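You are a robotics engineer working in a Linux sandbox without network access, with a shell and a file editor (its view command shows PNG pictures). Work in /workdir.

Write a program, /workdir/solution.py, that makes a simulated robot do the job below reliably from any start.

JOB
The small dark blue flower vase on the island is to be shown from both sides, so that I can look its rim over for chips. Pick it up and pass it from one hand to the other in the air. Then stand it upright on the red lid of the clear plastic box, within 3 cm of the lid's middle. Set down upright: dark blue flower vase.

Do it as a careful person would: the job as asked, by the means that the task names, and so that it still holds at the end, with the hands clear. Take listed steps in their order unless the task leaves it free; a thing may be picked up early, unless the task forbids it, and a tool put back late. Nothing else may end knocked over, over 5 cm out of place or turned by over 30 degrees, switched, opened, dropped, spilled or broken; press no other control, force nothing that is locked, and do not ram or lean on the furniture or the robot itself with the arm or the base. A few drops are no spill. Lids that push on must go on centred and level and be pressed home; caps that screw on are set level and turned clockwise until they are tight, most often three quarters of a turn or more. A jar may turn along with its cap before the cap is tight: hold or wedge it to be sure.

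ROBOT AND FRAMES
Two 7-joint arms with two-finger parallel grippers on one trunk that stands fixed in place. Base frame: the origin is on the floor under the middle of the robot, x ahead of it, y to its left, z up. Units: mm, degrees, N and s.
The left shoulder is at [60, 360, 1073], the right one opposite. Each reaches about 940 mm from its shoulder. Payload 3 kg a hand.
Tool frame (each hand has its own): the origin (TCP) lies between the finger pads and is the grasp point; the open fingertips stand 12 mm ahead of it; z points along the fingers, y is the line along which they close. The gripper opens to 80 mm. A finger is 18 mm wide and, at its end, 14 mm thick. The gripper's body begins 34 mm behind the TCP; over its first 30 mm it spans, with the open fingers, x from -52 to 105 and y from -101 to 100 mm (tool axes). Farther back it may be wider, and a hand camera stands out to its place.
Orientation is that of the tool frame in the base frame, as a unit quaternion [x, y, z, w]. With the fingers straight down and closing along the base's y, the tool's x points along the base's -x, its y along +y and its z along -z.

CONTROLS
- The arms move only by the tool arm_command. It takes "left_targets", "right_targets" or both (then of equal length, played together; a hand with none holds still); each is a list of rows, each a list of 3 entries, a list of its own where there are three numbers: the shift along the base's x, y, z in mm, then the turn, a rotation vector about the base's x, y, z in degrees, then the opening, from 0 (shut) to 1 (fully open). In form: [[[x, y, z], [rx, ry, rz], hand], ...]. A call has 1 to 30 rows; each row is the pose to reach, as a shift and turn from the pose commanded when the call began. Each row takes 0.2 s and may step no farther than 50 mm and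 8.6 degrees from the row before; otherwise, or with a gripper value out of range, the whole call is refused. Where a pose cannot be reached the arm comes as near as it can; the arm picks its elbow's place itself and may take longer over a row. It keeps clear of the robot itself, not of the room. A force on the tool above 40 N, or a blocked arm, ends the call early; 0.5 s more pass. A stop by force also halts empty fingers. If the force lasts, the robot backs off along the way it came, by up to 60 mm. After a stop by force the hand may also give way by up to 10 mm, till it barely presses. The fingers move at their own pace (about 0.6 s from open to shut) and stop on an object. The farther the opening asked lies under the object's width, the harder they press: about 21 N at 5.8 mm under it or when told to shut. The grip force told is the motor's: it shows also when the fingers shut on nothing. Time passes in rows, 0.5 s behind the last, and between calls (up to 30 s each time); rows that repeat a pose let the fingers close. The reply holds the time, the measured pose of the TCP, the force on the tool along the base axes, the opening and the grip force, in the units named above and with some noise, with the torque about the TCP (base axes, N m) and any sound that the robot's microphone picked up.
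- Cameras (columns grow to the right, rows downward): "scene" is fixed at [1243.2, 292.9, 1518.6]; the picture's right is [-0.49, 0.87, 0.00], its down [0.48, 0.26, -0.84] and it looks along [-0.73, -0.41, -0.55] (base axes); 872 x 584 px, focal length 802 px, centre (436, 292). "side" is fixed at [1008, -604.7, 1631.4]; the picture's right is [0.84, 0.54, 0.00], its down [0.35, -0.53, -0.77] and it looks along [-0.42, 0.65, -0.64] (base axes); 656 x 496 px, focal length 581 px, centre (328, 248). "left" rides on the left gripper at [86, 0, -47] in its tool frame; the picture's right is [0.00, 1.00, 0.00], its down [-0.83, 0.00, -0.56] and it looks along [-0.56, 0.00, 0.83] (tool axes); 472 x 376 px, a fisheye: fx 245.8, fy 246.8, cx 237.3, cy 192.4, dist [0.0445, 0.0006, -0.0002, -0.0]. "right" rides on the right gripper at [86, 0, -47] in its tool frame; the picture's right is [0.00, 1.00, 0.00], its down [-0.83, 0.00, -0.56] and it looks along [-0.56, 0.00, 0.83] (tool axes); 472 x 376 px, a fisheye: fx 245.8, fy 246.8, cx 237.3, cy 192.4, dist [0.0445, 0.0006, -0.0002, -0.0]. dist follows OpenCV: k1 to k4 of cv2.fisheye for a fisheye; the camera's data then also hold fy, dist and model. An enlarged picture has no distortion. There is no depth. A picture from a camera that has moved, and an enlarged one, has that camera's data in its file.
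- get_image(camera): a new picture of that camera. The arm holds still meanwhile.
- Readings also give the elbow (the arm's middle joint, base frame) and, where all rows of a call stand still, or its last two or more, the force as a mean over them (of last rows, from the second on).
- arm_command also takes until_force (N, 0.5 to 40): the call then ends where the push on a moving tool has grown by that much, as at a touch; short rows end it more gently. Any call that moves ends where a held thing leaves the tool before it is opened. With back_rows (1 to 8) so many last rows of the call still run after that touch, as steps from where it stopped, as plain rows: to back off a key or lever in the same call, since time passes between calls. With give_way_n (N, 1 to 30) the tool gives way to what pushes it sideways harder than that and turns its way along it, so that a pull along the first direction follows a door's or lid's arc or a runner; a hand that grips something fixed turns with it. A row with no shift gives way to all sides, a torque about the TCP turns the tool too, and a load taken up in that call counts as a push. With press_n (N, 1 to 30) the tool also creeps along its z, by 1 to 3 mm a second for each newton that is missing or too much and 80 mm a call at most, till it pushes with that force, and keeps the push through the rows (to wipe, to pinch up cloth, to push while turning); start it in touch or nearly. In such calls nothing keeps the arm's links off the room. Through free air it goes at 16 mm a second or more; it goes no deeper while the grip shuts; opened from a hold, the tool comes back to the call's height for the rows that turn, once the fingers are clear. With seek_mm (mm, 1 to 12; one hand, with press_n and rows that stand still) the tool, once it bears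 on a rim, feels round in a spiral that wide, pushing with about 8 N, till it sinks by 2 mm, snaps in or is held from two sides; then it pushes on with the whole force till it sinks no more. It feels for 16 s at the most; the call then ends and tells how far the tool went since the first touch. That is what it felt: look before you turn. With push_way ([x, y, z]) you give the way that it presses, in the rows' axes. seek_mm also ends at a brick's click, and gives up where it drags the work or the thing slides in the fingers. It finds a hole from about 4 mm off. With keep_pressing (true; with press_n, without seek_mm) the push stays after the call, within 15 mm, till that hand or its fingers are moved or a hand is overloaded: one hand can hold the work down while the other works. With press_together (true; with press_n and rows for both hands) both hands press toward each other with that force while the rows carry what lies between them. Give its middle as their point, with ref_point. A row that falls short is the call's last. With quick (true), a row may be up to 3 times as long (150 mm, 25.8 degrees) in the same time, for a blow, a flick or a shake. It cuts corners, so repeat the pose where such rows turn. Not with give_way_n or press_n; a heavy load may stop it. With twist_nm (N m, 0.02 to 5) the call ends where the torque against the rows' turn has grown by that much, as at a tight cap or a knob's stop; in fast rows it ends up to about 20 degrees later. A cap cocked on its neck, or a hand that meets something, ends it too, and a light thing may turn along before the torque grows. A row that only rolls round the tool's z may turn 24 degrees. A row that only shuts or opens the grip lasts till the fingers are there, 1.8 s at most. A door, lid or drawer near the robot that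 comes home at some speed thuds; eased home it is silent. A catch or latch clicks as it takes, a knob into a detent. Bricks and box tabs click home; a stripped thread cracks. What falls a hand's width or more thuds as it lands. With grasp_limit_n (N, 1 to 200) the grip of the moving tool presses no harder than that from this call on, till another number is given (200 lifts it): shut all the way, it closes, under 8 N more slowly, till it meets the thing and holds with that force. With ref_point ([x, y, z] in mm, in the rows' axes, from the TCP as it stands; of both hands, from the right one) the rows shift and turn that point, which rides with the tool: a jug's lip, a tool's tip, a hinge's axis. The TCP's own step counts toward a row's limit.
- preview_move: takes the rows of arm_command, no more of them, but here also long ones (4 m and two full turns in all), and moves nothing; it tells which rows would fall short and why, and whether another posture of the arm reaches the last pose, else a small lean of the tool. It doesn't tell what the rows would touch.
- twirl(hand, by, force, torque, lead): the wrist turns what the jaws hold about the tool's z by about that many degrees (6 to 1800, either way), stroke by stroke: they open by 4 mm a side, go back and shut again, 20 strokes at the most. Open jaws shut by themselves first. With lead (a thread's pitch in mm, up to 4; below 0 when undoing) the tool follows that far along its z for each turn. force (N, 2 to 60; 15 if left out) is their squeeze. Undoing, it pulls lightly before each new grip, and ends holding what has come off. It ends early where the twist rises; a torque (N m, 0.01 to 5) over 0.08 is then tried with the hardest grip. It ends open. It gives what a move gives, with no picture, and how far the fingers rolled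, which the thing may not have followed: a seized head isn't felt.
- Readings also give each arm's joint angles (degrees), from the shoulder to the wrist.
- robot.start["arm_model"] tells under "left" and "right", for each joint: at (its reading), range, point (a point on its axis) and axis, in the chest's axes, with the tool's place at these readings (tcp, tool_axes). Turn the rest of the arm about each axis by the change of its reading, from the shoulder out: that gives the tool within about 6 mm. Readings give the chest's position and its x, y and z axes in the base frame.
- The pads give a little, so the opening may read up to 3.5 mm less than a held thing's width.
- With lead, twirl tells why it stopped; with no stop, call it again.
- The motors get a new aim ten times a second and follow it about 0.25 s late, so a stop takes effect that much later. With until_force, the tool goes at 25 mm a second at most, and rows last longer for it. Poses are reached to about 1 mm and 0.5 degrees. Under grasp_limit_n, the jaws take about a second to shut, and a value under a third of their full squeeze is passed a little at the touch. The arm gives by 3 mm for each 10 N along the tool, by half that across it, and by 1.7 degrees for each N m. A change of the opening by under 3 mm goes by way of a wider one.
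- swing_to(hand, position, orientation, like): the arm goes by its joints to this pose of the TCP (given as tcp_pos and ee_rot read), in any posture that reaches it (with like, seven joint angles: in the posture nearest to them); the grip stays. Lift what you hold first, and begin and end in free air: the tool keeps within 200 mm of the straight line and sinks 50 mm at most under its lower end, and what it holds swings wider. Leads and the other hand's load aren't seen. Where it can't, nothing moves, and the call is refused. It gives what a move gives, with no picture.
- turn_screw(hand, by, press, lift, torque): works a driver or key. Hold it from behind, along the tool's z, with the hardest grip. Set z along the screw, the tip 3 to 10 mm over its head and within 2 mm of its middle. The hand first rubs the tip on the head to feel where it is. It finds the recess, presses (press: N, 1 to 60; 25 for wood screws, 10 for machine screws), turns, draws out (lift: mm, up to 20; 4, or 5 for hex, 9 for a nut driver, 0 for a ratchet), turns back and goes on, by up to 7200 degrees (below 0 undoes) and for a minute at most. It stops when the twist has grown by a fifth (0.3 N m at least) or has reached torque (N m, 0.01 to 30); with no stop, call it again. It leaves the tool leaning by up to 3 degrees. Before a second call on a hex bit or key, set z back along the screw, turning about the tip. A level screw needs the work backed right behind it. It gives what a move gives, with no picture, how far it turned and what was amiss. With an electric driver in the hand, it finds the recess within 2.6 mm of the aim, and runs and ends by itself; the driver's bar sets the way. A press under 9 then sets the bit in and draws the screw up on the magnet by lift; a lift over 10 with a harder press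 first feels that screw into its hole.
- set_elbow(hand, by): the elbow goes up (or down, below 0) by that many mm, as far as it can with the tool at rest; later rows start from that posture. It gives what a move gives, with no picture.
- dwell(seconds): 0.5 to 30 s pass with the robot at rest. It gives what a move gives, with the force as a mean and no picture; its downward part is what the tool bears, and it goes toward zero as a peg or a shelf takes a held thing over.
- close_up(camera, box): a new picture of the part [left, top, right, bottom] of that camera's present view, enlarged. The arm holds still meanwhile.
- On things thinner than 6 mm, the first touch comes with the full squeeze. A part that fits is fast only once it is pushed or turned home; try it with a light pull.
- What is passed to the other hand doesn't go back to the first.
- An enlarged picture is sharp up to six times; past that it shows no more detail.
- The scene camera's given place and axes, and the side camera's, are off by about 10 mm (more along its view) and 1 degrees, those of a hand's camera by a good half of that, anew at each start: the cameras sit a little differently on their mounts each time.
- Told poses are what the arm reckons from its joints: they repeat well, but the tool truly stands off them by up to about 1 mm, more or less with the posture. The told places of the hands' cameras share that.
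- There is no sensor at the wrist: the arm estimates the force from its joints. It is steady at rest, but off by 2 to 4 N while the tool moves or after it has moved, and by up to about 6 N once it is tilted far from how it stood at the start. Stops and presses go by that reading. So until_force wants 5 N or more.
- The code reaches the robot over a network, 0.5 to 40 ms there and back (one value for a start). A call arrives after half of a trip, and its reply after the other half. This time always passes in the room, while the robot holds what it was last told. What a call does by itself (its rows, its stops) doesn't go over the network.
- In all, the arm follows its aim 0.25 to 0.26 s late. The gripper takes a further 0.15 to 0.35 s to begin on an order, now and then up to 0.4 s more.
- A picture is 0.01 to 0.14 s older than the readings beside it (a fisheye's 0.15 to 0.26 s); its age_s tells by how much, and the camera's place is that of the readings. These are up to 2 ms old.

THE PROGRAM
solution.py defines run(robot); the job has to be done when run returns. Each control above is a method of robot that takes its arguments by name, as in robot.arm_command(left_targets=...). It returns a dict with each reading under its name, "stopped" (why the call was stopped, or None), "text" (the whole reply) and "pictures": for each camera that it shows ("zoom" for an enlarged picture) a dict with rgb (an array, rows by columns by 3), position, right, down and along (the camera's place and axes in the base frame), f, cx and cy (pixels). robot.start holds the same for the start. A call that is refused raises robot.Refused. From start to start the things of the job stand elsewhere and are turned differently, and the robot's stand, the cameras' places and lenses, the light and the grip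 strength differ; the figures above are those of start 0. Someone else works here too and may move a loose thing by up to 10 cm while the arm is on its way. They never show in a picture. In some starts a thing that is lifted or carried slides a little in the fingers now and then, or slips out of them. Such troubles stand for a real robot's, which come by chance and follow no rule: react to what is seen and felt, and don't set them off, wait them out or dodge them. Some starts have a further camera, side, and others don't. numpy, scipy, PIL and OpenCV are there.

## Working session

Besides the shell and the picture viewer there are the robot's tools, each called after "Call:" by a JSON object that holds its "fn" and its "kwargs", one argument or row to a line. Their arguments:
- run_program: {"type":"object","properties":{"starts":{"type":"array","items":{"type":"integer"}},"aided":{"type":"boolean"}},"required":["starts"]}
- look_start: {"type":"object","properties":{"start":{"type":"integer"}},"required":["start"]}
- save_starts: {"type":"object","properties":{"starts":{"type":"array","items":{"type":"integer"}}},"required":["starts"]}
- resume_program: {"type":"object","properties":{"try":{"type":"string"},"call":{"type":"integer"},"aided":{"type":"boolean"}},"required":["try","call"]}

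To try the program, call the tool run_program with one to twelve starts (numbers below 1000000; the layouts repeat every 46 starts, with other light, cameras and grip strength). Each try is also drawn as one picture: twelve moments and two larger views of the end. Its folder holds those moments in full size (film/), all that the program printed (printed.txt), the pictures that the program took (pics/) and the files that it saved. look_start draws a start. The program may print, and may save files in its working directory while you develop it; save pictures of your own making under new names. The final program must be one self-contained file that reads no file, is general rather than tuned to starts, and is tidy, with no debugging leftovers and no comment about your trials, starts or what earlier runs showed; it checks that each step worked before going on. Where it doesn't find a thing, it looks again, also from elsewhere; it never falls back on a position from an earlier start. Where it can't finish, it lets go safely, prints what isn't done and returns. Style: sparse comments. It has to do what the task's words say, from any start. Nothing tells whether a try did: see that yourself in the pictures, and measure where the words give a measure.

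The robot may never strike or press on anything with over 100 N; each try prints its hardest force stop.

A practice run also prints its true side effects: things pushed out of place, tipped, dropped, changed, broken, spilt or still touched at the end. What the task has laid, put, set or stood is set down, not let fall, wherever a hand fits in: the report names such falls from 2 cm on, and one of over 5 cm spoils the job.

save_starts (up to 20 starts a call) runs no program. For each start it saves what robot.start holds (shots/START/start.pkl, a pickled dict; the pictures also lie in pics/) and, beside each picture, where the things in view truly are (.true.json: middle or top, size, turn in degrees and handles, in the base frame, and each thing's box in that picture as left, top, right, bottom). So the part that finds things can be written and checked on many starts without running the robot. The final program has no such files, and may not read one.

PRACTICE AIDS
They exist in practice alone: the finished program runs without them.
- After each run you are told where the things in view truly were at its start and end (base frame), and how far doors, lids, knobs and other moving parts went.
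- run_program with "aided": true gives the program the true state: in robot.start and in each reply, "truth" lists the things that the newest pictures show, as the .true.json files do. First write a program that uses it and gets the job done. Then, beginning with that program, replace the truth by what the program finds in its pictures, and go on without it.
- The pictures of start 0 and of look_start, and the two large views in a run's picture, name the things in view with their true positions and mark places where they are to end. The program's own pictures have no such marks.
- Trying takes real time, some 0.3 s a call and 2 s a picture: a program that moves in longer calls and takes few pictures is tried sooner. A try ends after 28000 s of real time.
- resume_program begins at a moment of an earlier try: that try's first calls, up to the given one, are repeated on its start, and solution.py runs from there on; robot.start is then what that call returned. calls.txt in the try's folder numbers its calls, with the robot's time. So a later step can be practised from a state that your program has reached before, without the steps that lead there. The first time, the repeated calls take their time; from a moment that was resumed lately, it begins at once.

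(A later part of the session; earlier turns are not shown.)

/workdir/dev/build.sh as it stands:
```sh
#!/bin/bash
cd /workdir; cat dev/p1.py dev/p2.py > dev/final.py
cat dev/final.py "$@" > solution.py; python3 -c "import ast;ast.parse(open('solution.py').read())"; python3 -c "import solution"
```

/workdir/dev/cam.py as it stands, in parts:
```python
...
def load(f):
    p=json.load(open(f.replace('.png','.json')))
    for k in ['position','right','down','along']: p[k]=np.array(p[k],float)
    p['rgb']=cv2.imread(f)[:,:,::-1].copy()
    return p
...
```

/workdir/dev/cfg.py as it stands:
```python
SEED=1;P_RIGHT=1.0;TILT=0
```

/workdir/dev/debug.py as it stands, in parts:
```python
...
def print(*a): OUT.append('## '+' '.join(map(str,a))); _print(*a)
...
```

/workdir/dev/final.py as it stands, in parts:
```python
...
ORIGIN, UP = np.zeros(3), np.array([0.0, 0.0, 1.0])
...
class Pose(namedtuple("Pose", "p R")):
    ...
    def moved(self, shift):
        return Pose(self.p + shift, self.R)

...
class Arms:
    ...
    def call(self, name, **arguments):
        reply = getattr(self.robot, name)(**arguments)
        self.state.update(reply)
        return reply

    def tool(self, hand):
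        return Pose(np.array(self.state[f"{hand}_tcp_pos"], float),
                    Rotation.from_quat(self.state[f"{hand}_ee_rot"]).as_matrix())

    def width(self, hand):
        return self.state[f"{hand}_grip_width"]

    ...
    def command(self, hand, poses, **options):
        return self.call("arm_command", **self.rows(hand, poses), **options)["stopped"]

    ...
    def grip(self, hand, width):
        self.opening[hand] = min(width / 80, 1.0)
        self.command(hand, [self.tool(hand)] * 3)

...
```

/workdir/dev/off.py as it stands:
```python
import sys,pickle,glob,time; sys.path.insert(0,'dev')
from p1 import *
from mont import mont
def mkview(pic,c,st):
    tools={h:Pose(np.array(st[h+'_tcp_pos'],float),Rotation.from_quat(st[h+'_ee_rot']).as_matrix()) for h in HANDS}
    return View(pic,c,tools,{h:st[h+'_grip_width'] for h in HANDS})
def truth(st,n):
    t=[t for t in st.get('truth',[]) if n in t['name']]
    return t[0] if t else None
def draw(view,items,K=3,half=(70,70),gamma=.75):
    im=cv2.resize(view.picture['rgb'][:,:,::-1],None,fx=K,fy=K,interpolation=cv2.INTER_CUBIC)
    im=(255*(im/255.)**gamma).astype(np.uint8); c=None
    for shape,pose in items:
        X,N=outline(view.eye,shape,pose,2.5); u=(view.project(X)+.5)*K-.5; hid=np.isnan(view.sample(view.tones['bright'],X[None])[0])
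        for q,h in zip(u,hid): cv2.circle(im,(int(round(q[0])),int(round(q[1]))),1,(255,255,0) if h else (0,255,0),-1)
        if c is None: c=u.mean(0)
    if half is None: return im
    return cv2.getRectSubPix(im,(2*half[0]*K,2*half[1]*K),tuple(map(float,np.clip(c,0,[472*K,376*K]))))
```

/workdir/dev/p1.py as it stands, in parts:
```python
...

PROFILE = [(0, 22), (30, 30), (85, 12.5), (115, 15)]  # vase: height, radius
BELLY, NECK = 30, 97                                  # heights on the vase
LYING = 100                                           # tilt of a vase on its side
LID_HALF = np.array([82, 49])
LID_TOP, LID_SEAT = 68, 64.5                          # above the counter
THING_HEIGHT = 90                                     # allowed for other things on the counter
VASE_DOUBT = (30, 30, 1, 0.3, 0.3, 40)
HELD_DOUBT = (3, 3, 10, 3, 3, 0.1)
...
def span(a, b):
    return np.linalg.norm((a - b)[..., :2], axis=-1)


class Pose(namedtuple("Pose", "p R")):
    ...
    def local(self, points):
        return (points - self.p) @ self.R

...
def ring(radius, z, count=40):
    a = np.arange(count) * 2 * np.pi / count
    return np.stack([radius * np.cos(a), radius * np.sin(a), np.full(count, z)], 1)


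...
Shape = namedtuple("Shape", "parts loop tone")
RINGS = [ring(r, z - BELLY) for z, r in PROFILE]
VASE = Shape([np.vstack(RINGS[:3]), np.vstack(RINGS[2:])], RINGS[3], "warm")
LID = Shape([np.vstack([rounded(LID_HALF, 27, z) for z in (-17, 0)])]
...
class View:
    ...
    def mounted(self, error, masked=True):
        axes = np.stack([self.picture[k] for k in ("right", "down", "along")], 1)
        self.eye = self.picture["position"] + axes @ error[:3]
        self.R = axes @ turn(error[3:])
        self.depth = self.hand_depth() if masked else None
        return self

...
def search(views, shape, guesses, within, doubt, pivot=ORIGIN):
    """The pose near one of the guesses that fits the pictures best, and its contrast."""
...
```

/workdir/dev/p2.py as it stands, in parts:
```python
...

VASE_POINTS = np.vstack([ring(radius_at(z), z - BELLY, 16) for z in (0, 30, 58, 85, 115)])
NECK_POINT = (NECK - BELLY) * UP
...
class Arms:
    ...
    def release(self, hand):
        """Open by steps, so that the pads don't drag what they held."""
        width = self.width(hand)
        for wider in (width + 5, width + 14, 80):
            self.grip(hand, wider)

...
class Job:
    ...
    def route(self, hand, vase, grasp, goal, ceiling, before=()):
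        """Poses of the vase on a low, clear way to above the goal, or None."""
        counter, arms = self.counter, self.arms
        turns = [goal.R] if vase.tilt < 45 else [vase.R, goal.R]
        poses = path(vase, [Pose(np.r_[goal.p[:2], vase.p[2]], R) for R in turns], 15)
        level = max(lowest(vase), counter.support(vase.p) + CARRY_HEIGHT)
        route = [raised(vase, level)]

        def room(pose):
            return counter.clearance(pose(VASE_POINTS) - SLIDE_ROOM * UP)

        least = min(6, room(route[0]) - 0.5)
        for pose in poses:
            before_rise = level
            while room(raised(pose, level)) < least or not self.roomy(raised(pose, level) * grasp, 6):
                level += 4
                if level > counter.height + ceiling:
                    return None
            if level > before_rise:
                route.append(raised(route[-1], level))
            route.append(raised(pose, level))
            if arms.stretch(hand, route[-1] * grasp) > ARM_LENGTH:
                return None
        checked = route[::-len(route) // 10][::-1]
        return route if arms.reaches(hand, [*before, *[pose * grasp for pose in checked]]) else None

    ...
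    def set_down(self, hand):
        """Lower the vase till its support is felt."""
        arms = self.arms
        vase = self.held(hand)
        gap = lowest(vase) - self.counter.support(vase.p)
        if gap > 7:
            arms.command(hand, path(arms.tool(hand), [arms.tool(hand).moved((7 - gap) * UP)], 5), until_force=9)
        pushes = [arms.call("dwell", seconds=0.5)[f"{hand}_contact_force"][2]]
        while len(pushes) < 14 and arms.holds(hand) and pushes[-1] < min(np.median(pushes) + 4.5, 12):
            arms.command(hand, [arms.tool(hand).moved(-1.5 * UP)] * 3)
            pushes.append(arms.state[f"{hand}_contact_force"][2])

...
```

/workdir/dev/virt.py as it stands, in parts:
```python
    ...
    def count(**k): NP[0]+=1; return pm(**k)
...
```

View /workdir/dev/v.png

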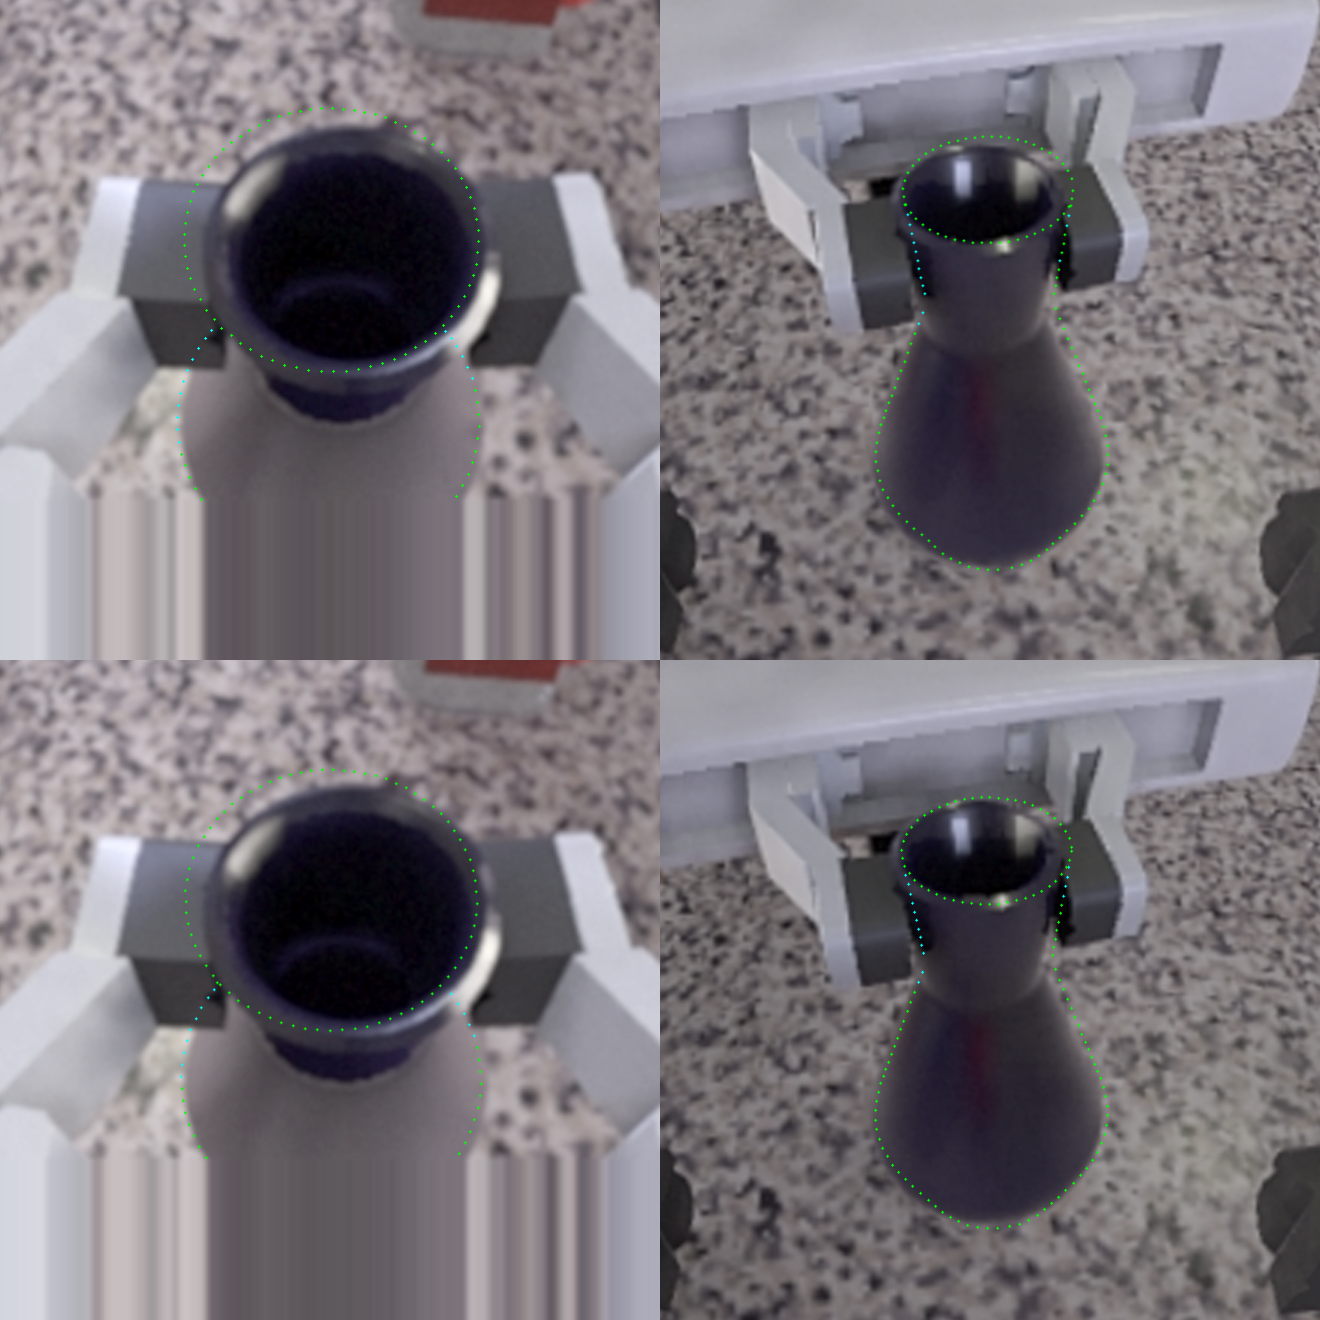

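```bash
cd /workdir && for r in 016_start28 016_start27 012_start9; do echo $r; tail -22 runs/$r/calls.txt | cut -c1-150; done; for t in 6 7 8 9; do echo == t$t; head -30 dev/t$t.py | cut -c1-200; done
```

```text
016_start28
83 84.8 s arm_command
84 85.8 s dwell
85 86.9 s arm_command
86 88.1 s arm_command
87 89.2 s arm_command
88 90.3 s arm_command
89 91.5 s arm_command
90 92.6 s arm_command
91 93.8 s arm_command
92 94.9 s arm_command
93 97.3 s arm_command
94 98.8 s arm_command
95 100.4 s arm_command
96 102.0 s arm_command
97 104.0 s arm_command
98 104.0 s preview_move
99 108.8 s arm_command
100 108.8 s preview_move
101 112.9 s arm_command
102 114.0 s dwell
103 114.0 s get_image
104 114.2 s get_image
016_start27
112 124.0 s arm_command
113 125.0 s dwell
114 126.1 s arm_command
115 127.3 s arm_command
116 128.4 s arm_command
117 129.5 s arm_command
118 130.6 s arm_command
119 131.7 s arm_command
120 132.9 s arm_command
121 134.0 s arm_command
122 136.1 s arm_command
123 137.8 s arm_command
124 139.6 s arm_command
125 141.2 s arm_command
126 143.2 s arm_command
127 143.2 s preview_move
128 147.9 s arm_command
129 147.9 s preview_move
130 152.1 s arm_command
131 153.1 s dwell
132 153.1 s get_image
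133 153.2 s get_image
012_start9
52 64.0 s get_image
53 64.1 s get_image
54 66.0 s arm_command
55 67.0 s dwell
56 68.1 s arm_command
57 69.2 s arm_command
58 70.3 s arm_command
59 71.5 s arm_command
60 72.6 s arm_command
61 73.7 s arm_command
62 74.8 s arm_command
63 76.0 s arm_command
64 78.1 s arm_command
65 79.5 s arm_command
66 81.0 s arm_command
67 82.5 s arm_command
68 84.6 s arm_command
69 88.7 s arm_command
70 92.8 s arm_command
71 93.9 s dwell
72 93.9 s get_image
73 94.0 s get_image
== t6
# offline survey test on logged runs
from off import *
def surveys(run):
    D=pickle.load(open(run+'/log.pkl','rb')); groups=[]
    cal=[l for l in D['log'] if l[0]=='calibrate']; ov=[l for l in D['log'] if l[0]=='overview']
    groups=[cal]+[ov[i:i+2] for i in range(0,len(ov),2)]
    C=Counter(D['z0'],D['bare'])
    for g in groups:
        V=[mkview(p,c,st).mounted(D['mount'][c]) for t,c,p,st in g]
        C.chart_extent(V); tl=[truth(l[3],'lid') for l in g if truth(l[3],'lid')]
        if tl: C.lid=Pose(np.array([*tl[0]['centre'][:2],D['z0']+68]),yaw(90))
        tv=[truth(l[3],'vase') for l in g if truth(l[3],'vase')]
        yield C,V,(tv[-1] if tv else None)
def blue(views,pose):
    out=[]
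    pts=pose(np.array([[0,0,z] for z in range(-20,50,4)],float))
    pts=np.vstack([pts+d for d in corners((-6,6),(-6,6),(-6,6))])
    for v in views:
        c=v.sample(np.log(v.rgb+4),pts[None])[0]; ref=np.nanmedian(v.sample(np.log(v.rgb+4),C.bare_points[None])[0],0)
        if np.isfinite(c[:,0]).sum()>20 :
            c=c-ref; out.append((round(float(np.nanmedian(c[:,2]-c[:,:2].mean(1))),2),round(float(np.nanmedian(c.mean(1))),2)))
    return out
if __name__=='__main__':
  for run in sys.argv[1:]:
    for k,(C,V,tv) in enumerate(surveys(run)):
        if tv is None or tv['tilt']<45 and k: continue
        print(run,k,tv['centre'],tv['tilt'])
        turns = [np.eye(3)] + [yaw(a) @ pitch(LYING) for a in range(0, 360, 20)]
        for spot in C.dark_spots(V,'bright',BELLY,45,7):
            p,s=search(V,VASE,[Pose(spot,R) for R in turns],(40,40,0),VASE_DOUBT)
== t7
from t6 import *
out=[];lab=[]
for run in sys.argv[1:]:
    for k,(C,V,tv) in enumerate(surveys(run)):
        if tv is None or tv['tilt']<45 or k>2: continue
        c=np.array([*tv['centre'][:2],C.height+25.]) 
        turns=[yaw(a) @ pitch(LYING) for a in range(0, 360, 10)]
        G=[Pose(c-R[:,2]*27.5,R) for R in turns]
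        p,s=best((g,contrast(V,VASE,g)[0]) for g in G)
        q,t=search(V,VASE,G[::2],(40,40,0),VASE_DOUBT)
        print(run,'true hd',heading_of(p),'s %.2f'%s,'found',(q(27.5*UP)-tv['centre']).round(),round(heading_of(q)),round(t,2))
        for v in V: out.append(draw(v,[(VASE,q)],K=4,half=(50,50))); lab.append(run[-7:])
mont(out,'dev/m1.png',6,320,lab)
== t8
from t6 import *
import collections
def tone(v,k,blur):
    r,g,b=cv2.split(v.rgb)
    if k is None: return np.log(v.rgb.max(-1)+8)
    c=np.log((r+8)/(b+8))
    if blur: c=cv2.GaussianBlur(c,(0,0),blur)
    return np.log(r+8)+k*np.minimum(c,np.median(c)+0.15)
K=[(None,0),(0,0),(1,0),(2,0),(3,0),(2,.8)]
SH=VASE._replace(tone='x')
res=collections.defaultdict(list)
mode=sys.argv[1]
if mode=='lying':
  for run in sys.argv[2:]:
    for k,(C,V,tv) in enumerate(surveys(run)):
        if tv is None or tv['tilt']<45: continue
        c=np.array([*tv['centre'][:2],C.height+25.]) 
        G=[Pose(c-R[:,2]*27.5,R) for R in [yaw(a) @ pitch(LYING) for a in range(0, 360, 20)]]
        line=run[-8:]
        for kk in K:
            for v in V: v.tones['x']=tone(v,*kk)
            q,t=search(V,SH,G,(40,40,0),VASE_DOUBT)
            line+=' | %4.1f %.2f'%(span(q(27.5*UP),np.array(tv['centre'])),t)
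        print(line)
else:
  for run in sys.argv[2:]:
    D=pickle.load(open(run+'/log.pkl','rb'))
    for t,c,p,st in D['log']:
        tv=truth(st,'vase')
        if t not in('track','sense_held') or not tv or tv['tilt']>5: continue
== t9
from t6 import *
import t6
for run in sys.argv[1:]:
    for k,(C,V,tv) in enumerate(surveys(run)):
        if tv is None: continue
        t6.C=C
        share=cv2.blur(C.ever_bare.astype(np.float32),(61,61))
        turns = [np.eye(3)] + [yaw(a) @ pitch(LYING) for a in range(0, 360, 20)]
        spots=list(C.dark_spots(V,'warm',BELLY,45,5))+[C.lid(np.array([x, 0, LID_SEAT - LID_TOP + BELLY])) for x in (-40, 40)]
        for i,spot in enumerate(spots):
            p,s=search(V,VASE,[Pose(spot,R) for R in turns],(40,40,0),VASE_DOUBT)
            ok=span(p(27.5*UP),np.array(tv['centre']))<12 and abs(p.tilt-tv['tilt'])<20
            pw=span(p.p,C.lid.p+[230,120,0])<70
            b=contrast(V,VASE._replace(tone='bright'),p)[0]
            if ok or s>.45: print('T%d'%(tv['tilt']>45) if ok else 'PW' if pw else 'F ',run[5:],k,i,'%s tilt %.0f s %.2f b %.2f share %.2f edge %.0f'%(p.p.round(),p.tilt,s,b,C.at(share,p.p),C.at(C.to_
```

```bash
cd /workdir && cat > dev/exp_rel.py <<'EOF'

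def run(robot):
    arms=Arms.__new__(Arms); arms.robot=robot; arms.state=dict(robot.start); arms.opening={'left':1.0,'right':0.0}
    def show(tag):
        r=arms.call('get_image',camera='scene') if False else None
        st=arms.state; t=[t for t in st.get('truth') or [] if 'vase' in t['name'] or 'box' in t['name']]
        print(tag,st['t'],st['right_tcp_pos'],st['right_grip_width'],st['right_grasp_force'],st['right_contact_force'],[(x['centre'],x['tilt']) for x in t])
    show('start')
    arms.call('get_image',camera='right'); show('img')
    if MODE=='unload':
        arms.command('right',[arms.tool('right').moved(1.0*UP)]*3); show('up')
    w=arms.width('right')
    for wider in STEPS:
        arms.grip('right',w+wider); show('open')
    arms.call('dwell',seconds=2); show('end')
EOF
echo "MODE='same'; STEPS=(5,14,60)" > dev/cfg.py; dev/build.sh dev/cfg.py dev/exp_rel.py
```

```text
(no output)
```

Call:
{"fn": "resume_program", "kwargs": {
  "try": "016_start28",
  "call": 92,
  "aided": true
}}

```text
start 28: the program ran to its end; ended at 103 s after 5 calls; force stops 0; side effects: none; picture: runs/017_start28/film.png
truly, at the start (base frame, mm): dark blue bud vase middle [750.0, 150.0, 972.0], turned -90.0 degrees; lid middle [710.0, -100.0, 973.0], turned -90.0 degrees; food box middle [710.0, -100.0, 944.0], turned -90.0 degrees; vent key middle [731.0, -502.0, 920.0], slid to -0.0 (shut 0.0, open 2.0)
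truly, at the end (base frame, mm): dark blue bud vase middle [702.0, -94.0, 1036.0], turned -115.0 degrees; lid middle [710.0, -100.0, 973.0], turned -90.0 degrees; food box middle [710.0, -100.0, 944.0], turned -90.0 degrees; glass paperweight middle [940.0, 20.0, 954.0], turned -90.0 degrees; island spoon drawer middle [854.0, -190.0, 755.0], slid to 0.0 (shut 0.0, open 360.0); island utensil drawer middle [854.0, 270.0, 755.0], slid to 0.0 (shut 0.0, open 360.0); vent key middle [731.0, -502.0, 920.0], slid to -0.0 (shut 0.0, open 2.0)
truly, parts that move: vent key slides from 0 (shut) to 2 (open) mm: -0 at the start, -0 to -0 on the way, -0 at the end; island utensil drawer slides from 0 (shut) to 360 (open) mm: 0 at the start, 0 to 0 on the way, 0 at the end; island spoon drawer slides from 0 (shut) to 360 (open) mm: 0 at the start, 0 to 0 on the way, 0 at the end
start 94.9 [709.5, -97.4, 1067.7] 26.2 33.3 [3.1, -1.6, 4.0] [([710.0, -96.0, 1035.0], 0), ([710.0, -100.0, 944.0], 0)]
img 94.9 [709.5, -97.4, 1067.7] 26.2 33.3 [3.1, -1.6, 4.0] [([710.0, -96.0, 1035.0], 0), ([710.0, -100.0, 944.0], 0)]
open 97.3 [709.3, -97.3, 1068.2] 31.3 0.4 [1.6, 0.5, 0.0] [([707.0, -96.0, 1036.0], 2), ([710.0, -100.0, 944.0], 0)]
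open 98.9 [709.2, -97.4, 1067.9] 40.3 0.3 [2.6, 0.3, -1.8] [([703.0, -94.0, 1036.0], 1), ([710.0, -100.0, 944.0], 0)]
open 100.4 [709.2, -97.4, 1067.9] 80.0 0.0 [4.0, -0.3, -1.2] [([702.0, -94.0, 1036.0], 0), ([710.0, -100.0, 944.0], 0)]
end 102.9 [709.2, -97.4, 1067.9] 80.0 0.1 [4.7, -0.4, -1.5] [([702.0, -94.0, 1036.0], 0), ([710.0, -100.0, 944.0], 0)]
```

```bash
cd /workdir && echo "MODE='unload'; STEPS=(5,14,60)" > dev/cfg.py; dev/build.sh dev/cfg.py dev/exp_rel.py
```

```text
(no output)
```

Call:
{"fn": "resume_program", "kwargs": {
  "try": "016_start28",
  "call": 92,
  "aided": true
}}

```text
start 28: the program ran to its end; ended at 104 s after 6 calls; force stops 0; side effects: none; picture: runs/018_start28/film.png
truly, at the start (base frame, mm): dark blue bud vase middle [750.0, 150.0, 972.0], turned -90.0 degrees; lid middle [710.0, -100.0, 973.0], turned -90.0 degrees; food box middle [710.0, -100.0, 944.0], turned -90.0 degrees; vent key middle [731.0, -502.0, 920.0], slid to -0.0 (shut 0.0, open 2.0)
truly, at the end (base frame, mm): dark blue bud vase middle [702.0, -94.0, 1036.0], turned -116.0 degrees; lid middle [710.0, -100.0, 973.0], turned -90.0 degrees; food box middle [710.0, -100.0, 944.0], turned -90.0 degrees; glass paperweight middle [940.0, 20.0, 954.0], turned -90.0 degrees; vent key middle [731.0, -502.0, 920.0], slid to -0.0 (shut 0.0, open 2.0)
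truly, parts that move: vent key slides from 0 (shut) to 2 (open) mm: -0 at the start, -0 to -0 on the way, -0 at the end
start 94.9 [709.5, -97.4, 1067.7] 26.2 33.3 [3.1, -1.6, 4.0] [([710.0, -96.0, 1035.0], 0), ([710.0, -100.0, 944.0], 0)]
img 94.9 [709.5, -97.4, 1067.7] 26.2 33.3 [3.1, -1.6, 4.0] [([710.0, -96.0, 1035.0], 0), ([710.0, -100.0, 944.0], 0)]
up 96.1 [709.5, -97.4, 1067.7] 26.2 32.7 [3.9, -1.5, 3.9] [([710.0, -96.0, 1035.0], 0), ([710.0, -100.0, 944.0], 0)]
open 98.5 [709.4, -97.3, 1068.0] 31.3 0.3 [3.1, -0.4, -0.8] [([707.0, -96.0, 1036.0], 1), ([710.0, -100.0, 944.0], 0)]
open 100.0 [709.3, -97.3, 1068.0] 40.3 0.4 [3.5, -0.6, -1.1] [([703.0, -95.0, 1036.0], 1), ([710.0, -100.0, 944.0], 0)]
open 101.5 [709.3, -97.3, 1068.0] 80.0 0.0 [4.8, 0.2, -0.9] [([702.0, -94.0, 1036.0], 0), ([710.0, -100.0, 944.0], 0)]
end 104.1 [709.3, -97.2, 1068.0] 80.0 0.1 [4.5, 0.0, -1.2] [([702.0, -94.0, 1036.0], 0), ([710.0, -100.0, 944.0], 0)]
```

```bash
cd /workdir && echo "MODE='same'; STEPS=(60,)" > dev/cfg.py; dev/build.sh dev/cfg.py dev/exp_rel.py
```

```text
(no output)
```

Call:
{"fn": "resume_program", "kwargs": {
  "try": "016_start28",
  "call": 92,
  "aided": true
}}

```text
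start 28: the program ran to its end; ended at 100 s after 3 calls; force stops 0; side effects: none; picture: runs/019_start28/film.png
truly, at the start (base frame, mm): dark blue bud vase middle [750.0, 150.0, 972.0], turned -90.0 degrees; lid middle [710.0, -100.0, 973.0], turned -90.0 degrees; food box middle [710.0, -100.0, 944.0], turned -90.0 degrees; vent key middle [731.0, -502.0, 920.0], slid to -0.0 (shut 0.0, open 2.0)
truly, at the end (base frame, mm): dark blue bud vase middle [696.0, -92.0, 1036.0], turned -116.0 degrees; lid middle [710.0, -100.0, 973.0], turned -90.0 degrees; food box middle [710.0, -100.0, 944.0], turned -90.0 degrees; glass paperweight middle [940.0, 20.0, 954.0], turned -90.0 degrees; vent key middle [731.0, -502.0, 920.0], slid to -0.0 (shut 0.0, open 2.0)
truly, parts that move: vent key slides from 0 (shut) to 2 (open) mm: -0 at the start, -0 to -0 on the way, -0 at the end
start 94.9 [709.5, -97.4, 1067.7] 26.2 33.3 [3.1, -1.6, 4.0] [([710.0, -96.0, 1035.0], 0), ([710.0, -100.0, 944.0], 0)]
img 94.9 [709.5, -97.4, 1067.7] 26.2 33.3 [3.1, -1.6, 4.0] [([710.0, -96.0, 1035.0], 0), ([710.0, -100.0, 944.0], 0)]
open 97.3 [709.5, -97.4, 1067.8] 79.8 0.0 [3.9, -0.4, -2.1] [([696.0, -92.0, 1036.0], 0), ([710.0, -100.0, 944.0], 0)]
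end 99.9 [709.5, -97.4, 1067.8] 79.8 0.1 [4.3, -0.6, -1.4] [([696.0, -92.0, 1036.0], 0), ([710.0, -100.0, 944.0], 0)]
```

```bash
cd /workdir && python3 - <<'EOF'
s=open('dev/exp_rel.py').read()
s=s.replace("    w=arms.width","""    if MODE=='soft':
        arms.command('right',[arms.tool('right')]*6,grasp_limit_n=2); show('soft')
    w=arms.width""")
open('dev/exp_rel.py','w').write(s)
EOF
echo "MODE='soft'; STEPS=(5,14,60)" > dev/cfg.py; dev/build.sh dev/cfg.py dev/exp_rel.py
```

```text
(no output)
```

Call:
{"fn": "resume_program", "kwargs": {
  "try": "016_start28",
  "call": 92,
  "aided": true
}}

```text
start 28: the program ran to its end; ended at 104 s after 6 calls; force stops 0; side effects: none; picture: runs/020_start28/film.png
truly, at the start (base frame, mm): dark blue bud vase middle [750.0, 150.0, 972.0], turned -90.0 degrees; lid middle [710.0, -100.0, 973.0], turned -90.0 degrees; food box middle [710.0, -100.0, 944.0], turned -90.0 degrees; vent key middle [731.0, -502.0, 920.0], slid to -0.0 (shut 0.0, open 2.0)
truly, at the end (base frame, mm): dark blue bud vase middle [703.0, -95.0, 1036.0], turned -115.0 degrees; lid middle [710.0, -100.0, 973.0], turned -90.0 degrees; food box middle [710.0, -100.0, 944.0], turned -90.0 degrees; glass paperweight middle [940.0, 20.0, 954.0], turned -90.0 degrees; vent key middle [731.0, -502.0, 920.0], slid to -0.0 (shut 0.0, open 2.0)
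truly, parts that move: vent key slides from 0 (shut) to 2 (open) mm: -0 at the start, -0 to -0 on the way, -0 at the end
start 94.9 [709.5, -97.4, 1067.7] 26.2 33.3 [3.1, -1.6, 4.0] [([710.0, -96.0, 1035.0], 0), ([710.0, -100.0, 944.0], 0)]
img 94.9 [709.5, -97.4, 1067.7] 26.2 33.3 [3.1, -1.6, 4.0] [([710.0, -96.0, 1035.0], 0), ([710.0, -100.0, 944.0], 0)]
soft 96.7 [709.6, -97.3, 1067.5] 26.7 3.3 [4.5, -0.2, 3.6] [([710.0, -96.0, 1035.0], 0), ([710.0, -100.0, 944.0], 0)]
open 99.1 [709.5, -97.3, 1067.6] 31.7 1.1 [2.6, -0.9, -1.5] [([707.0, -96.0, 1037.0], 3), ([710.0, -100.0, 944.0], 0)]
open 100.4 [709.4, -97.3, 1067.5] 40.7 0.1 [3.9, -1.0, -1.8] [([703.0, -95.0, 1036.0], 0), ([710.0, -100.0, 944.0], 0)]
open 101.9 [709.4, -97.3, 1067.5] 79.8 0.1 [4.7, -0.5, -1.4] [([703.0, -95.0, 1036.0], 0), ([710.0, -100.0, 944.0], 0)]
end 104.5 [709.5, -97.3, 1067.5] 79.8 0.0 [3.9, -0.4, -1.3] [([703.0, -95.0, 1036.0], 0), ([710.0, -100.0, 944.0], 0)]
```

```bash
cd /workdir && echo "MODE='same'; STEPS=(3.2,6.5,10,13.5,17,60)" > dev/cfg.py; dev/build.sh dev/cfg.py dev/exp_rel.py
```

```text
(no output)
```

Call:
{"fn": "resume_program", "kwargs": {
  "try": "016_start28",
  "call": 92,
  "aided": true
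}}

```text
start 28: the program ran to its end; ended at 106 s after 8 calls; force stops 0; side effects: none; picture: runs/021_start28/film.png
truly, at the start (base frame, mm): dark blue bud vase middle [750.0, 150.0, 972.0], turned -90.0 degrees; lid middle [710.0, -100.0, 973.0], turned -90.0 degrees; food box middle [710.0, -100.0, 944.0], turned -90.0 degrees; vent key middle [731.0, -502.0, 920.0], slid to -0.0 (shut 0.0, open 2.0)
truly, at the end (base frame, mm): dark blue bud vase middle [705.0, -95.0, 1036.0], turned -115.0 degrees; lid middle [710.0, -100.0, 973.0], turned -90.0 degrees; food box middle [710.0, -100.0, 944.0], turned -90.0 degrees; glass paperweight middle [940.0, 20.0, 954.0], turned -90.0 degrees; vent key middle [731.0, -502.0, 920.0], slid to -0.0 (shut 0.0, open 2.0)
truly, parts that move: vent key slides from 0 (shut) to 2 (open) mm: -0 at the start, -0 to -0 on the way, -0 at the end
start 94.9 [709.5, -97.4, 1067.7] 26.2 33.3 [3.1, -1.6, 4.0] [([710.0, -96.0, 1035.0], 0), ([710.0, -100.0, 944.0], 0)]
img 94.9 [709.5, -97.4, 1067.7] 26.2 33.3 [3.1, -1.6, 4.0] [([710.0, -96.0, 1035.0], 0), ([710.0, -100.0, 944.0], 0)]
open 96.9 [709.3, -97.2, 1068.2] 29.4 0.4 [2.3, 0.6, -0.1] [([708.0, -96.0, 1036.0], 2), ([710.0, -100.0, 944.0], 0)]
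open 98.1 [709.1, -97.2, 1067.5] 32.5 1.3 [1.9, 0.4, 0.2] [([707.0, -95.0, 1036.0], 1), ([710.0, -100.0, 944.0], 0)]
open 99.2 [709.4, -97.3, 1067.6] 36.5 0.2 [3.0, 0.1, -0.9] [([705.0, -95.0, 1036.0], 0), ([710.0, -100.0, 944.0], 0)]
open 100.3 [709.4, -97.2, 1067.6] 39.5 0.1 [4.0, -0.2, -0.7] [([705.0, -95.0, 1036.0], 0), ([710.0, -100.0, 944.0], 0)]
open 101.5 [709.4, -97.2, 1067.6] 43.5 0.0 [4.3, 0.2, -0.8] [([705.0, -95.0, 1036.0], 0), ([710.0, -100.0, 944.0], 0)]
open 103.0 [709.4, -97.2, 1067.6] 79.6 0.2 [4.8, -0.3, -1.2] [([705.0, -95.0, 1036.0], 0), ([710.0, -100.0, 944.0], 0)]
end 105.5 [709.4, -97.2, 1067.6] 79.6 0.1 [3.7, -0.3, -0.5] [([705.0, -95.0, 1036.0], 0), ([710.0, -100.0, 944.0], 0)]
```

Call:
{"fn": "resume_program", "kwargs": {
  "try": "012_start9",
  "call": 63,
  "aided": true
}}

```text
start 9: the program ran to its end; ended at 87 s after 8 calls; force stops 0; side effects: none; picture: runs/022_start9/film.png
truly, at the start (base frame, mm): dark blue bud vase middle [760.0, 102.0, 972.0], turned -90.0 degrees; lid middle [720.0, -148.0, 973.0], turned -90.0 degrees; food box middle [720.0, -148.0, 944.0], turned -90.0 degrees
truly, at the end (base frame, mm): dark blue bud vase middle [721.0, -144.0, 1036.0], turned -118.0 degrees; lid middle [720.0, -148.0, 973.0], turned -90.0 degrees; food box middle [720.0, -148.0, 944.0], turned -90.0 degrees; glass paperweight middle [950.0, -28.0, 954.0], turned -90.0 degrees; island spoon drawer middle [803.0, -290.0, 755.0], slid to 0.0 (shut 0.0, open 360.0); island utensil drawer middle [804.0, 170.0, 755.0], slid to 0.0 (shut 0.0, open 360.0); serving spoon middle [1070.0, 400.0, 925.0], turned -10.0 degrees
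truly, parts that move: island utensil drawer slides from 0 (shut) to 360 (open) mm: 0 at the start, 0 to 0 on the way, 0 at the end; island spoon drawer slides from 0 (shut) to 360 (open) mm: 0 at the start, 0 to 0 on the way, 0 at the end
start 76.0 [720.4, -144.5, 1059.0] 32.0 43.3 [0.4, 0.3, 6.1] [([720.0, -144.0, 1036.0], 1), ([720.0, -148.0, 944.0], 0)]
img 76.0 [720.4, -144.5, 1059.0] 32.0 43.3 [0.4, 0.3, 6.1] [([720.0, -144.0, 1036.0], 1), ([720.0, -148.0, 944.0], 0)]
open 78.0 [720.5, -144.4, 1059.0] 35.0 0.1 [-0.7, -1.6, 1.2] [([721.0, -144.0, 1036.0], 0), ([720.0, -148.0, 944.0], 0)]
open 79.1 [720.5, -144.3, 1059.0] 38.0 0.1 [-0.7, -1.6, 1.2] [([721.0, -144.0, 1036.0], 0), ([720.0, -148.0, 944.0], 0)]
open 80.4 [720.5, -144.3, 1059.0] 41.9 0.0 [-0.6, -1.6, 1.0] [([721.0, -144.0, 1036.0], 0), ([720.0, -148.0, 944.0], 0)]
open 81.5 [720.5, -144.3, 1059.0] 45.9 0.1 [-0.5, -1.6, 1.0] [([721.0, -144.0, 1036.0], 0), ([720.0, -148.0, 944.0], 0)]
open 83.2 [720.5, -144.3, 1059.0] 48.8 0.1 [-0.3, -1.7, 0.9] [([721.0, -144.0, 1036.0], 0), ([720.0, -148.0, 944.0], 0)]
open 84.7 [720.4, -144.3, 1059.0] 79.9 0.0 [-0.4, -1.9, 0.8] [([721.0, -144.0, 1036.0], 0), ([720.0, -148.0, 944.0], 0)]
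end 87.2 [720.5, -144.3, 1059.0] 79.9 0.1 [-0.3, -1.8, 0.9] [([721.0, -144.0, 1036.0], 0), ([720.0, -148.0, 944.0], 0)]
```

Call:
{"fn": "resume_program", "kwargs": {
  "try": "016_start27",
  "call": 121,
  "aided": true
}}

```text
start 27: the program ran to its end; ended at 145 s after 8 calls; force stops 0; side effects: none; picture: runs/023_start27/film.png
truly, at the start (base frame, mm): dark blue bud vase middle [921.0, 150.0, 972.0], turned -90.0 degrees; lid middle [881.0, -100.0, 973.0], turned -90.0 degrees; food box middle [881.0, -100.0, 944.0], turned -90.0 degrees; vent key middle [781.0, -502.0, 920.0], slid to -0.0 (shut 0.0, open 2.0)
truly, at the end (base frame, mm): dark blue bud vase middle [872.0, -92.0, 1036.0], turned -104.0 degrees; lid middle [881.0, -100.0, 973.0], turned -90.0 degrees; food box middle [881.0, -100.0, 944.0], turned -90.0 degrees; glass paperweight middle [1111.0, 20.0, 954.0], turned -90.0 degrees; island spoon drawer middle [904.0, -190.0, 755.0], slid to 0.0 (shut 0.0, open 360.0); island utensil drawer middle [904.0, 270.0, 755.0], slid to 0.0 (shut 0.0, open 360.0); vent key middle [781.0, -502.0, 920.0], slid to -0.0 (shut 0.0, open 2.0)
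truly, parts that move: vent key slides from 0 (shut) to 2 (open) mm: -0 at the start, -0 to -0 on the way, -0 at the end; island utensil drawer slides from 0 (shut) to 360 (open) mm: 0 at the start, 0 to 0 on the way, 0 at the end; island spoon drawer slides from 0 (shut) to 360 (open) mm: 0 at the start, 0 to 0 on the way, 0 at the end
start 134.0 [879.8, -95.3, 1068.2] 26.3 20.8 [-0.2, 1.9, 3.8] [([880.0, -93.0, 1036.0], 1), ([881.0, -100.0, 944.0], 0)]
img 134.0 [879.8, -95.3, 1068.2] 26.3 20.8 [-0.2, 1.9, 3.8] [([880.0, -93.0, 1036.0], 1), ([881.0, -100.0, 944.0], 0)]
open 135.9 [879.8, -95.4, 1068.2] 29.4 0.3 [-1.0, 1.6, -0.3] [([877.0, -93.0, 1037.0], 5), ([881.0, -100.0, 944.0], 0)]
open 137.6 [879.7, -95.4, 1068.2] 32.5 0.3 [-1.7, 2.9, -0.1] [([876.0, -92.0, 1037.0], 4), ([881.0, -100.0, 944.0], 0)]
open 138.7 [879.7, -95.4, 1068.3] 36.7 0.6 [-0.7, 2.2, -0.6] [([874.0, -92.0, 1036.0], 2), ([881.0, -100.0, 944.0], 0)]
open 139.8 [879.7, -95.4, 1068.3] 39.6 0.2 [-0.4, 1.9, -0.5] [([873.0, -92.0, 1036.0], 1), ([881.0, -100.0, 944.0], 0)]
open 140.9 [879.7, -95.4, 1068.3] 43.7 0.3 [0.0, 2.1, -0.7] [([872.0, -92.0, 1036.0], 0), ([881.0, -100.0, 944.0], 0)]
open 142.6 [879.7, -95.4, 1068.3] 79.7 0.1 [0.3, 1.9, -0.8] [([872.0, -92.0, 1036.0], 0), ([881.0, -100.0, 944.0], 0)]
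end 145.1 [879.7, -95.4, 1068.3] 79.7 0.1 [0.7, 1.8, -1.0] [([872.0, -92.0, 1036.0], 0), ([881.0, -100.0, 944.0], 0)]
```

```bash
cd /workdir && dev/build.sh && cat > dev/t11.py <<'EOF'
# offline: held-vase height error for rim models
from off import *
import p1
def variants():
    R=p1.RINGS
    yield 'old',VASE
    yield 'bore',VASE._replace(loop=ring(12.3,114-BELLY))
    yield 'bore14',Shape([np.vstack(R[:3]),np.vstack([R[2],ring(14,115-BELLY)])],ring(12.5,114-BELLY),'warm')
    yield 'mid',Shape([np.vstack(R[:3]),np.vstack([R[2],ring(14,115-BELLY)])],ring(14,115-BELLY),'warm')
    yield 'noloop',VASE._replace(loop=None)
res={}
rs=np.random.RandomState(0)
for run in sorted(glob.glob('runs/01[26]_*')):
    D=pickle.load(open(run+'/log.pkl','rb'))
    L=[e for e in D['log'] if e[0]=='sense_held']
    for k in range(0,len(L)-1,2):
        t=truth(L[k+1][3],'vase')
        if not t or t['tilt']>6 or L[k][1]!='left' or L[k+1][1]!='right': continue
        views=[mkview(p,c,st).mounted(D['mount'][c]) for _,c,p,st in L[k:k+2]]
        T=Pose(np.array(t['centre'])-27.5*UP,np.eye(3))
        hand=min(range(2),key=lambda i:span(views[i].tool.p,T.p)); tool=views[hand].tool
        for trial in range(2):
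            G=Pose(np.r_[tool.p[:2],T.p[2]+rs.uniform(-3,10)],np.eye(3))
            for name,sh in variants():
                q,s=search(views,sh,[G],(0,0,25),HELD_DOUBT,G.local(tool.p))
                res.setdefault((name,hand),[]).append([*(q(27.5*UP)-t['centre']),q.tilt-t['tilt'],s])
for k in sorted(res):
    r=np.array(res[k]); print(k,len(r),'mean',r.mean(0).round(2),'sd',r.std(0).round(2),'z range',r[:,2].min().round(1),r[:,2].max().round(1),'tilt max',abs(r[:,3]).max().round(1),'min s',r[:,4].min().round(2))
EOF
cd dev && sed -i "s#'runs/#'/workdir/runs/#" t11.py && cd .. && time PYTHONPATH=$PYTHONPATH:dev python3 dev/t11.py
```

```text
('bore', 0) 50 mean [-0.17  0.42 -0.83  0.36  0.76] sd [0.82 0.94 1.16 0.62 0.04] z range -7.3 0.4 tilt max 1.9 min s 0.68
('bore', 1) 108 mean [ 0.14 -0.77  0.65  0.41  0.77] sd [0.8  1.33 1.19 0.89 0.06] z range -2.3 5.1 tilt max 2.2 min s 0.46
('bore14', 0) 50 mean [-0.23  0.12  0.1   0.27  0.77] sd [0.81 0.95 0.91 0.56 0.04] z range -2.5 1.3 tilt max 1.6 min s 0.71
('bore14', 1) 108 mean [ 0.13 -0.61  1.82  0.79  0.77] sd [0.79 1.28 1.11 0.91 0.06] z range -0.5 4.5 tilt max 2.6 min s 0.52
('mid', 0) 50 mean [-0.1   0.62 -0.96  0.53  0.76] sd [0.79 0.99 1.7  0.64 0.05] z range -7.5 1.1 tilt max 2.3 min s 0.66
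('mid', 1) 108 mean [ 0.2  -0.75  0.89  0.56  0.76] sd [0.78 1.28 0.99 0.96 0.07] z range -2.0 4.6 tilt max 3.0 min s 0.45
('noloop', 0) 50 mean [-0.1   0.49 -1.7   0.11  0.75] sd [0.83 0.95 1.87 0.57 0.04] z range -8.0 -0.0 tilt max 1.5 min s 0.68
('noloop', 1) 108 mean [ 0.19 -0.77 -0.85 -0.19  0.73] sd [0.77 1.36 1.24 0.82 0.07] z range -4.3 5.5 tilt max 2.3 min s 0.45
('old', 0) 50 mean [-0.12  0.49 -1.13  0.75  0.75] sd [0.81 0.97 2.24 0.67 0.04] z range -10.0 0.7 tilt max 2.3 min s 0.66
('old', 1) 108 mean [ 0.17 -0.79 -0.61  0.11  0.74] sd [0.77 1.35 0.97 0.88 0.06] z range -3.5 2.4 tilt max 1.9 min s 0.48
real	0m51.794s
user	0m46.949s
sys	0m0.557s
```

```bash
cd /workdir && python3 - <<'EOF'
s=open('dev/t11.py').read()
a=s.index("    yield 'old'"); b=s.index("res={}")
s=s[:a]+"""    for top,bore,z in ((14,12.5,115),(14.5,12.5,115),(14.5,13,115),(14.3,12.8,115),(14.5,12,115),(15,13,115)):
        yield f'{top}/{bore}',Shape([np.vstack(R[:3]),np.vstack([R[2],ring(top,115-BELLY)])],ring(bore,z-BELLY),'warm')
"""+s[b:]
open('dev/t11.py','w').write(s)
EOF
time PYTHONPATH=$PYTHONPATH:dev python3 dev/t11.py
```

```text
('14.3/12.8', 0) 50 mean [-0.22  0.2  -0.46  0.17  0.78] sd [0.82 0.96 1.03 0.56 0.04] z range -4.5 0.9 tilt max 1.5 min s 0.66
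('14.3/12.8', 1) 108 mean [ 0.14 -0.66  1.31  0.74  0.77] sd [0.81 1.29 1.15 0.91 0.06] z range -1.3 3.9 tilt max 2.6 min s 0.51
('14.5/12', 0) 50 mean [-0.18  0.3  -0.59  0.14  0.77] sd [0.81 0.93 0.77 0.54 0.04] z range -2.9 0.6 tilt max 1.6 min s 0.69
('14.5/12', 1) 108 mean [ 0.14 -0.69  1.    0.51  0.76] sd [0.81 1.31 1.26 0.88 0.07] z range -2.5 5.5 tilt max 2.3 min s 0.42
('14.5/12.5', 0) 50 mean [-0.2   0.28 -0.56  0.18  0.77] sd [0.82 0.96 0.79 0.55 0.04] z range -2.9 0.7 tilt max 1.6 min s 0.71
('14.5/12.5', 1) 108 mean [ 0.14 -0.71  1.1   0.64  0.77] sd [0.81 1.29 1.2  0.89 0.07] z range -1.7 4.9 tilt max 2.4 min s 0.49
('14.5/13', 0) 50 mean [-0.19  0.26 -0.8   0.2   0.77] sd [0.81 0.96 1.67 0.6  0.04] z range -7.5 0.8 tilt max 1.6 min s 0.69
('14.5/13', 1) 108 mean [ 0.14 -0.7   1.08  0.68  0.77] sd [0.81 1.28 1.13 0.89 0.06] z range -1.7 4.1 tilt max 2.8 min s 0.5
('14/12.5', 0) 50 mean [-0.24  0.15 -0.23  0.16  0.77] sd [0.81 0.96 0.97 0.55 0.04] z range -3.0 1.2 tilt max 1.4 min s 0.71
('14/12.5', 1) 108 mean [ 0.13 -0.62  1.68  0.79  0.76] sd [0.8  1.29 1.22 0.93 0.07] z range -0.9 4.7 tilt max 2.8 min s 0.5
('15/13', 0) 50 mean [-0.16  0.46 -1.28  0.24  0.77] sd [0.79 0.93 1.77 0.6  0.05] z range -7.9 0.4 tilt max 1.7 min s 0.67
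('15/13', 1) 108 mean [ 0.13 -0.77  0.48  0.5   0.77] sd [0.81 1.3  1.06 0.89 0.06] z range -2.6 2.5 tilt max 2.4 min s 0.51
real	0m58.767s
user	0m55.510s
sys	0m0.311s
```

```bash
cd /workdir && cp dev/p1.py dev/p1_v2.py && cp dev/p2.py dev/p2_v2.py && python3 - <<'EOF'
def sub(f,pairs):
    s=open(f).read()
    for a,b in pairs:
        assert s.count(a)==1,(a,s.count(a)); s=s.replace(a,b)
    open(f,'w').write(s)
sub('dev/p1.py',[
("PROFILE = [(0, 22), (30, 30), (85, 12.5), (115, 15)]  # vase: height, radius\nBELLY, NECK = 30, 97                                  # heights on the vase\nLYING = 100                                           # tilt of a vase on its side\n",
 "PROFILE = [(0, 22), (30, 30), (85, 12.5), (115, 14.5)]  # vase: height, radius\nBELLY, NECK, RIM = 30, 97, 115                          # heights on the vase\nBORE = 12.5\nLYING = 100                                             # tilt of a vase on its side\n"),
("LID_TOP, LID_SEAT = 68, 64.5                          # above the counter\nTHING_HEIGHT = 90                                     # allowed",
 "LID_TOP, LID_SEAT = 68, 64.5                            # above the counter\nTHING_HEIGHT = 90                                       # allowed"),
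('np.vstack(RINGS[2:])], RINGS[3], "warm")','np.vstack(RINGS[2:])], ring(BORE, RIM - BELLY), "warm")'),
])
sub('dev/p2.py',[
("for wider in (width + 5, width + 14, 80):","for wider in (width + 3.3, width + 6.6, width + 10, width + 15, 80):"),
("checked = route[::-len(route) // 10][::-1]","checked = route[::-1][::len(route) // 10 + 1][::-1]"),
("for z in (0, 30, 58, 85, 115)])","for z in (0, BELLY, 58, 85, RIM)])"),
("while len(pushes) < 14 and","while len(pushes) < 18 and"),
])
EOF
dev/build.sh dev/debug.py
```

```text
(no output)
```

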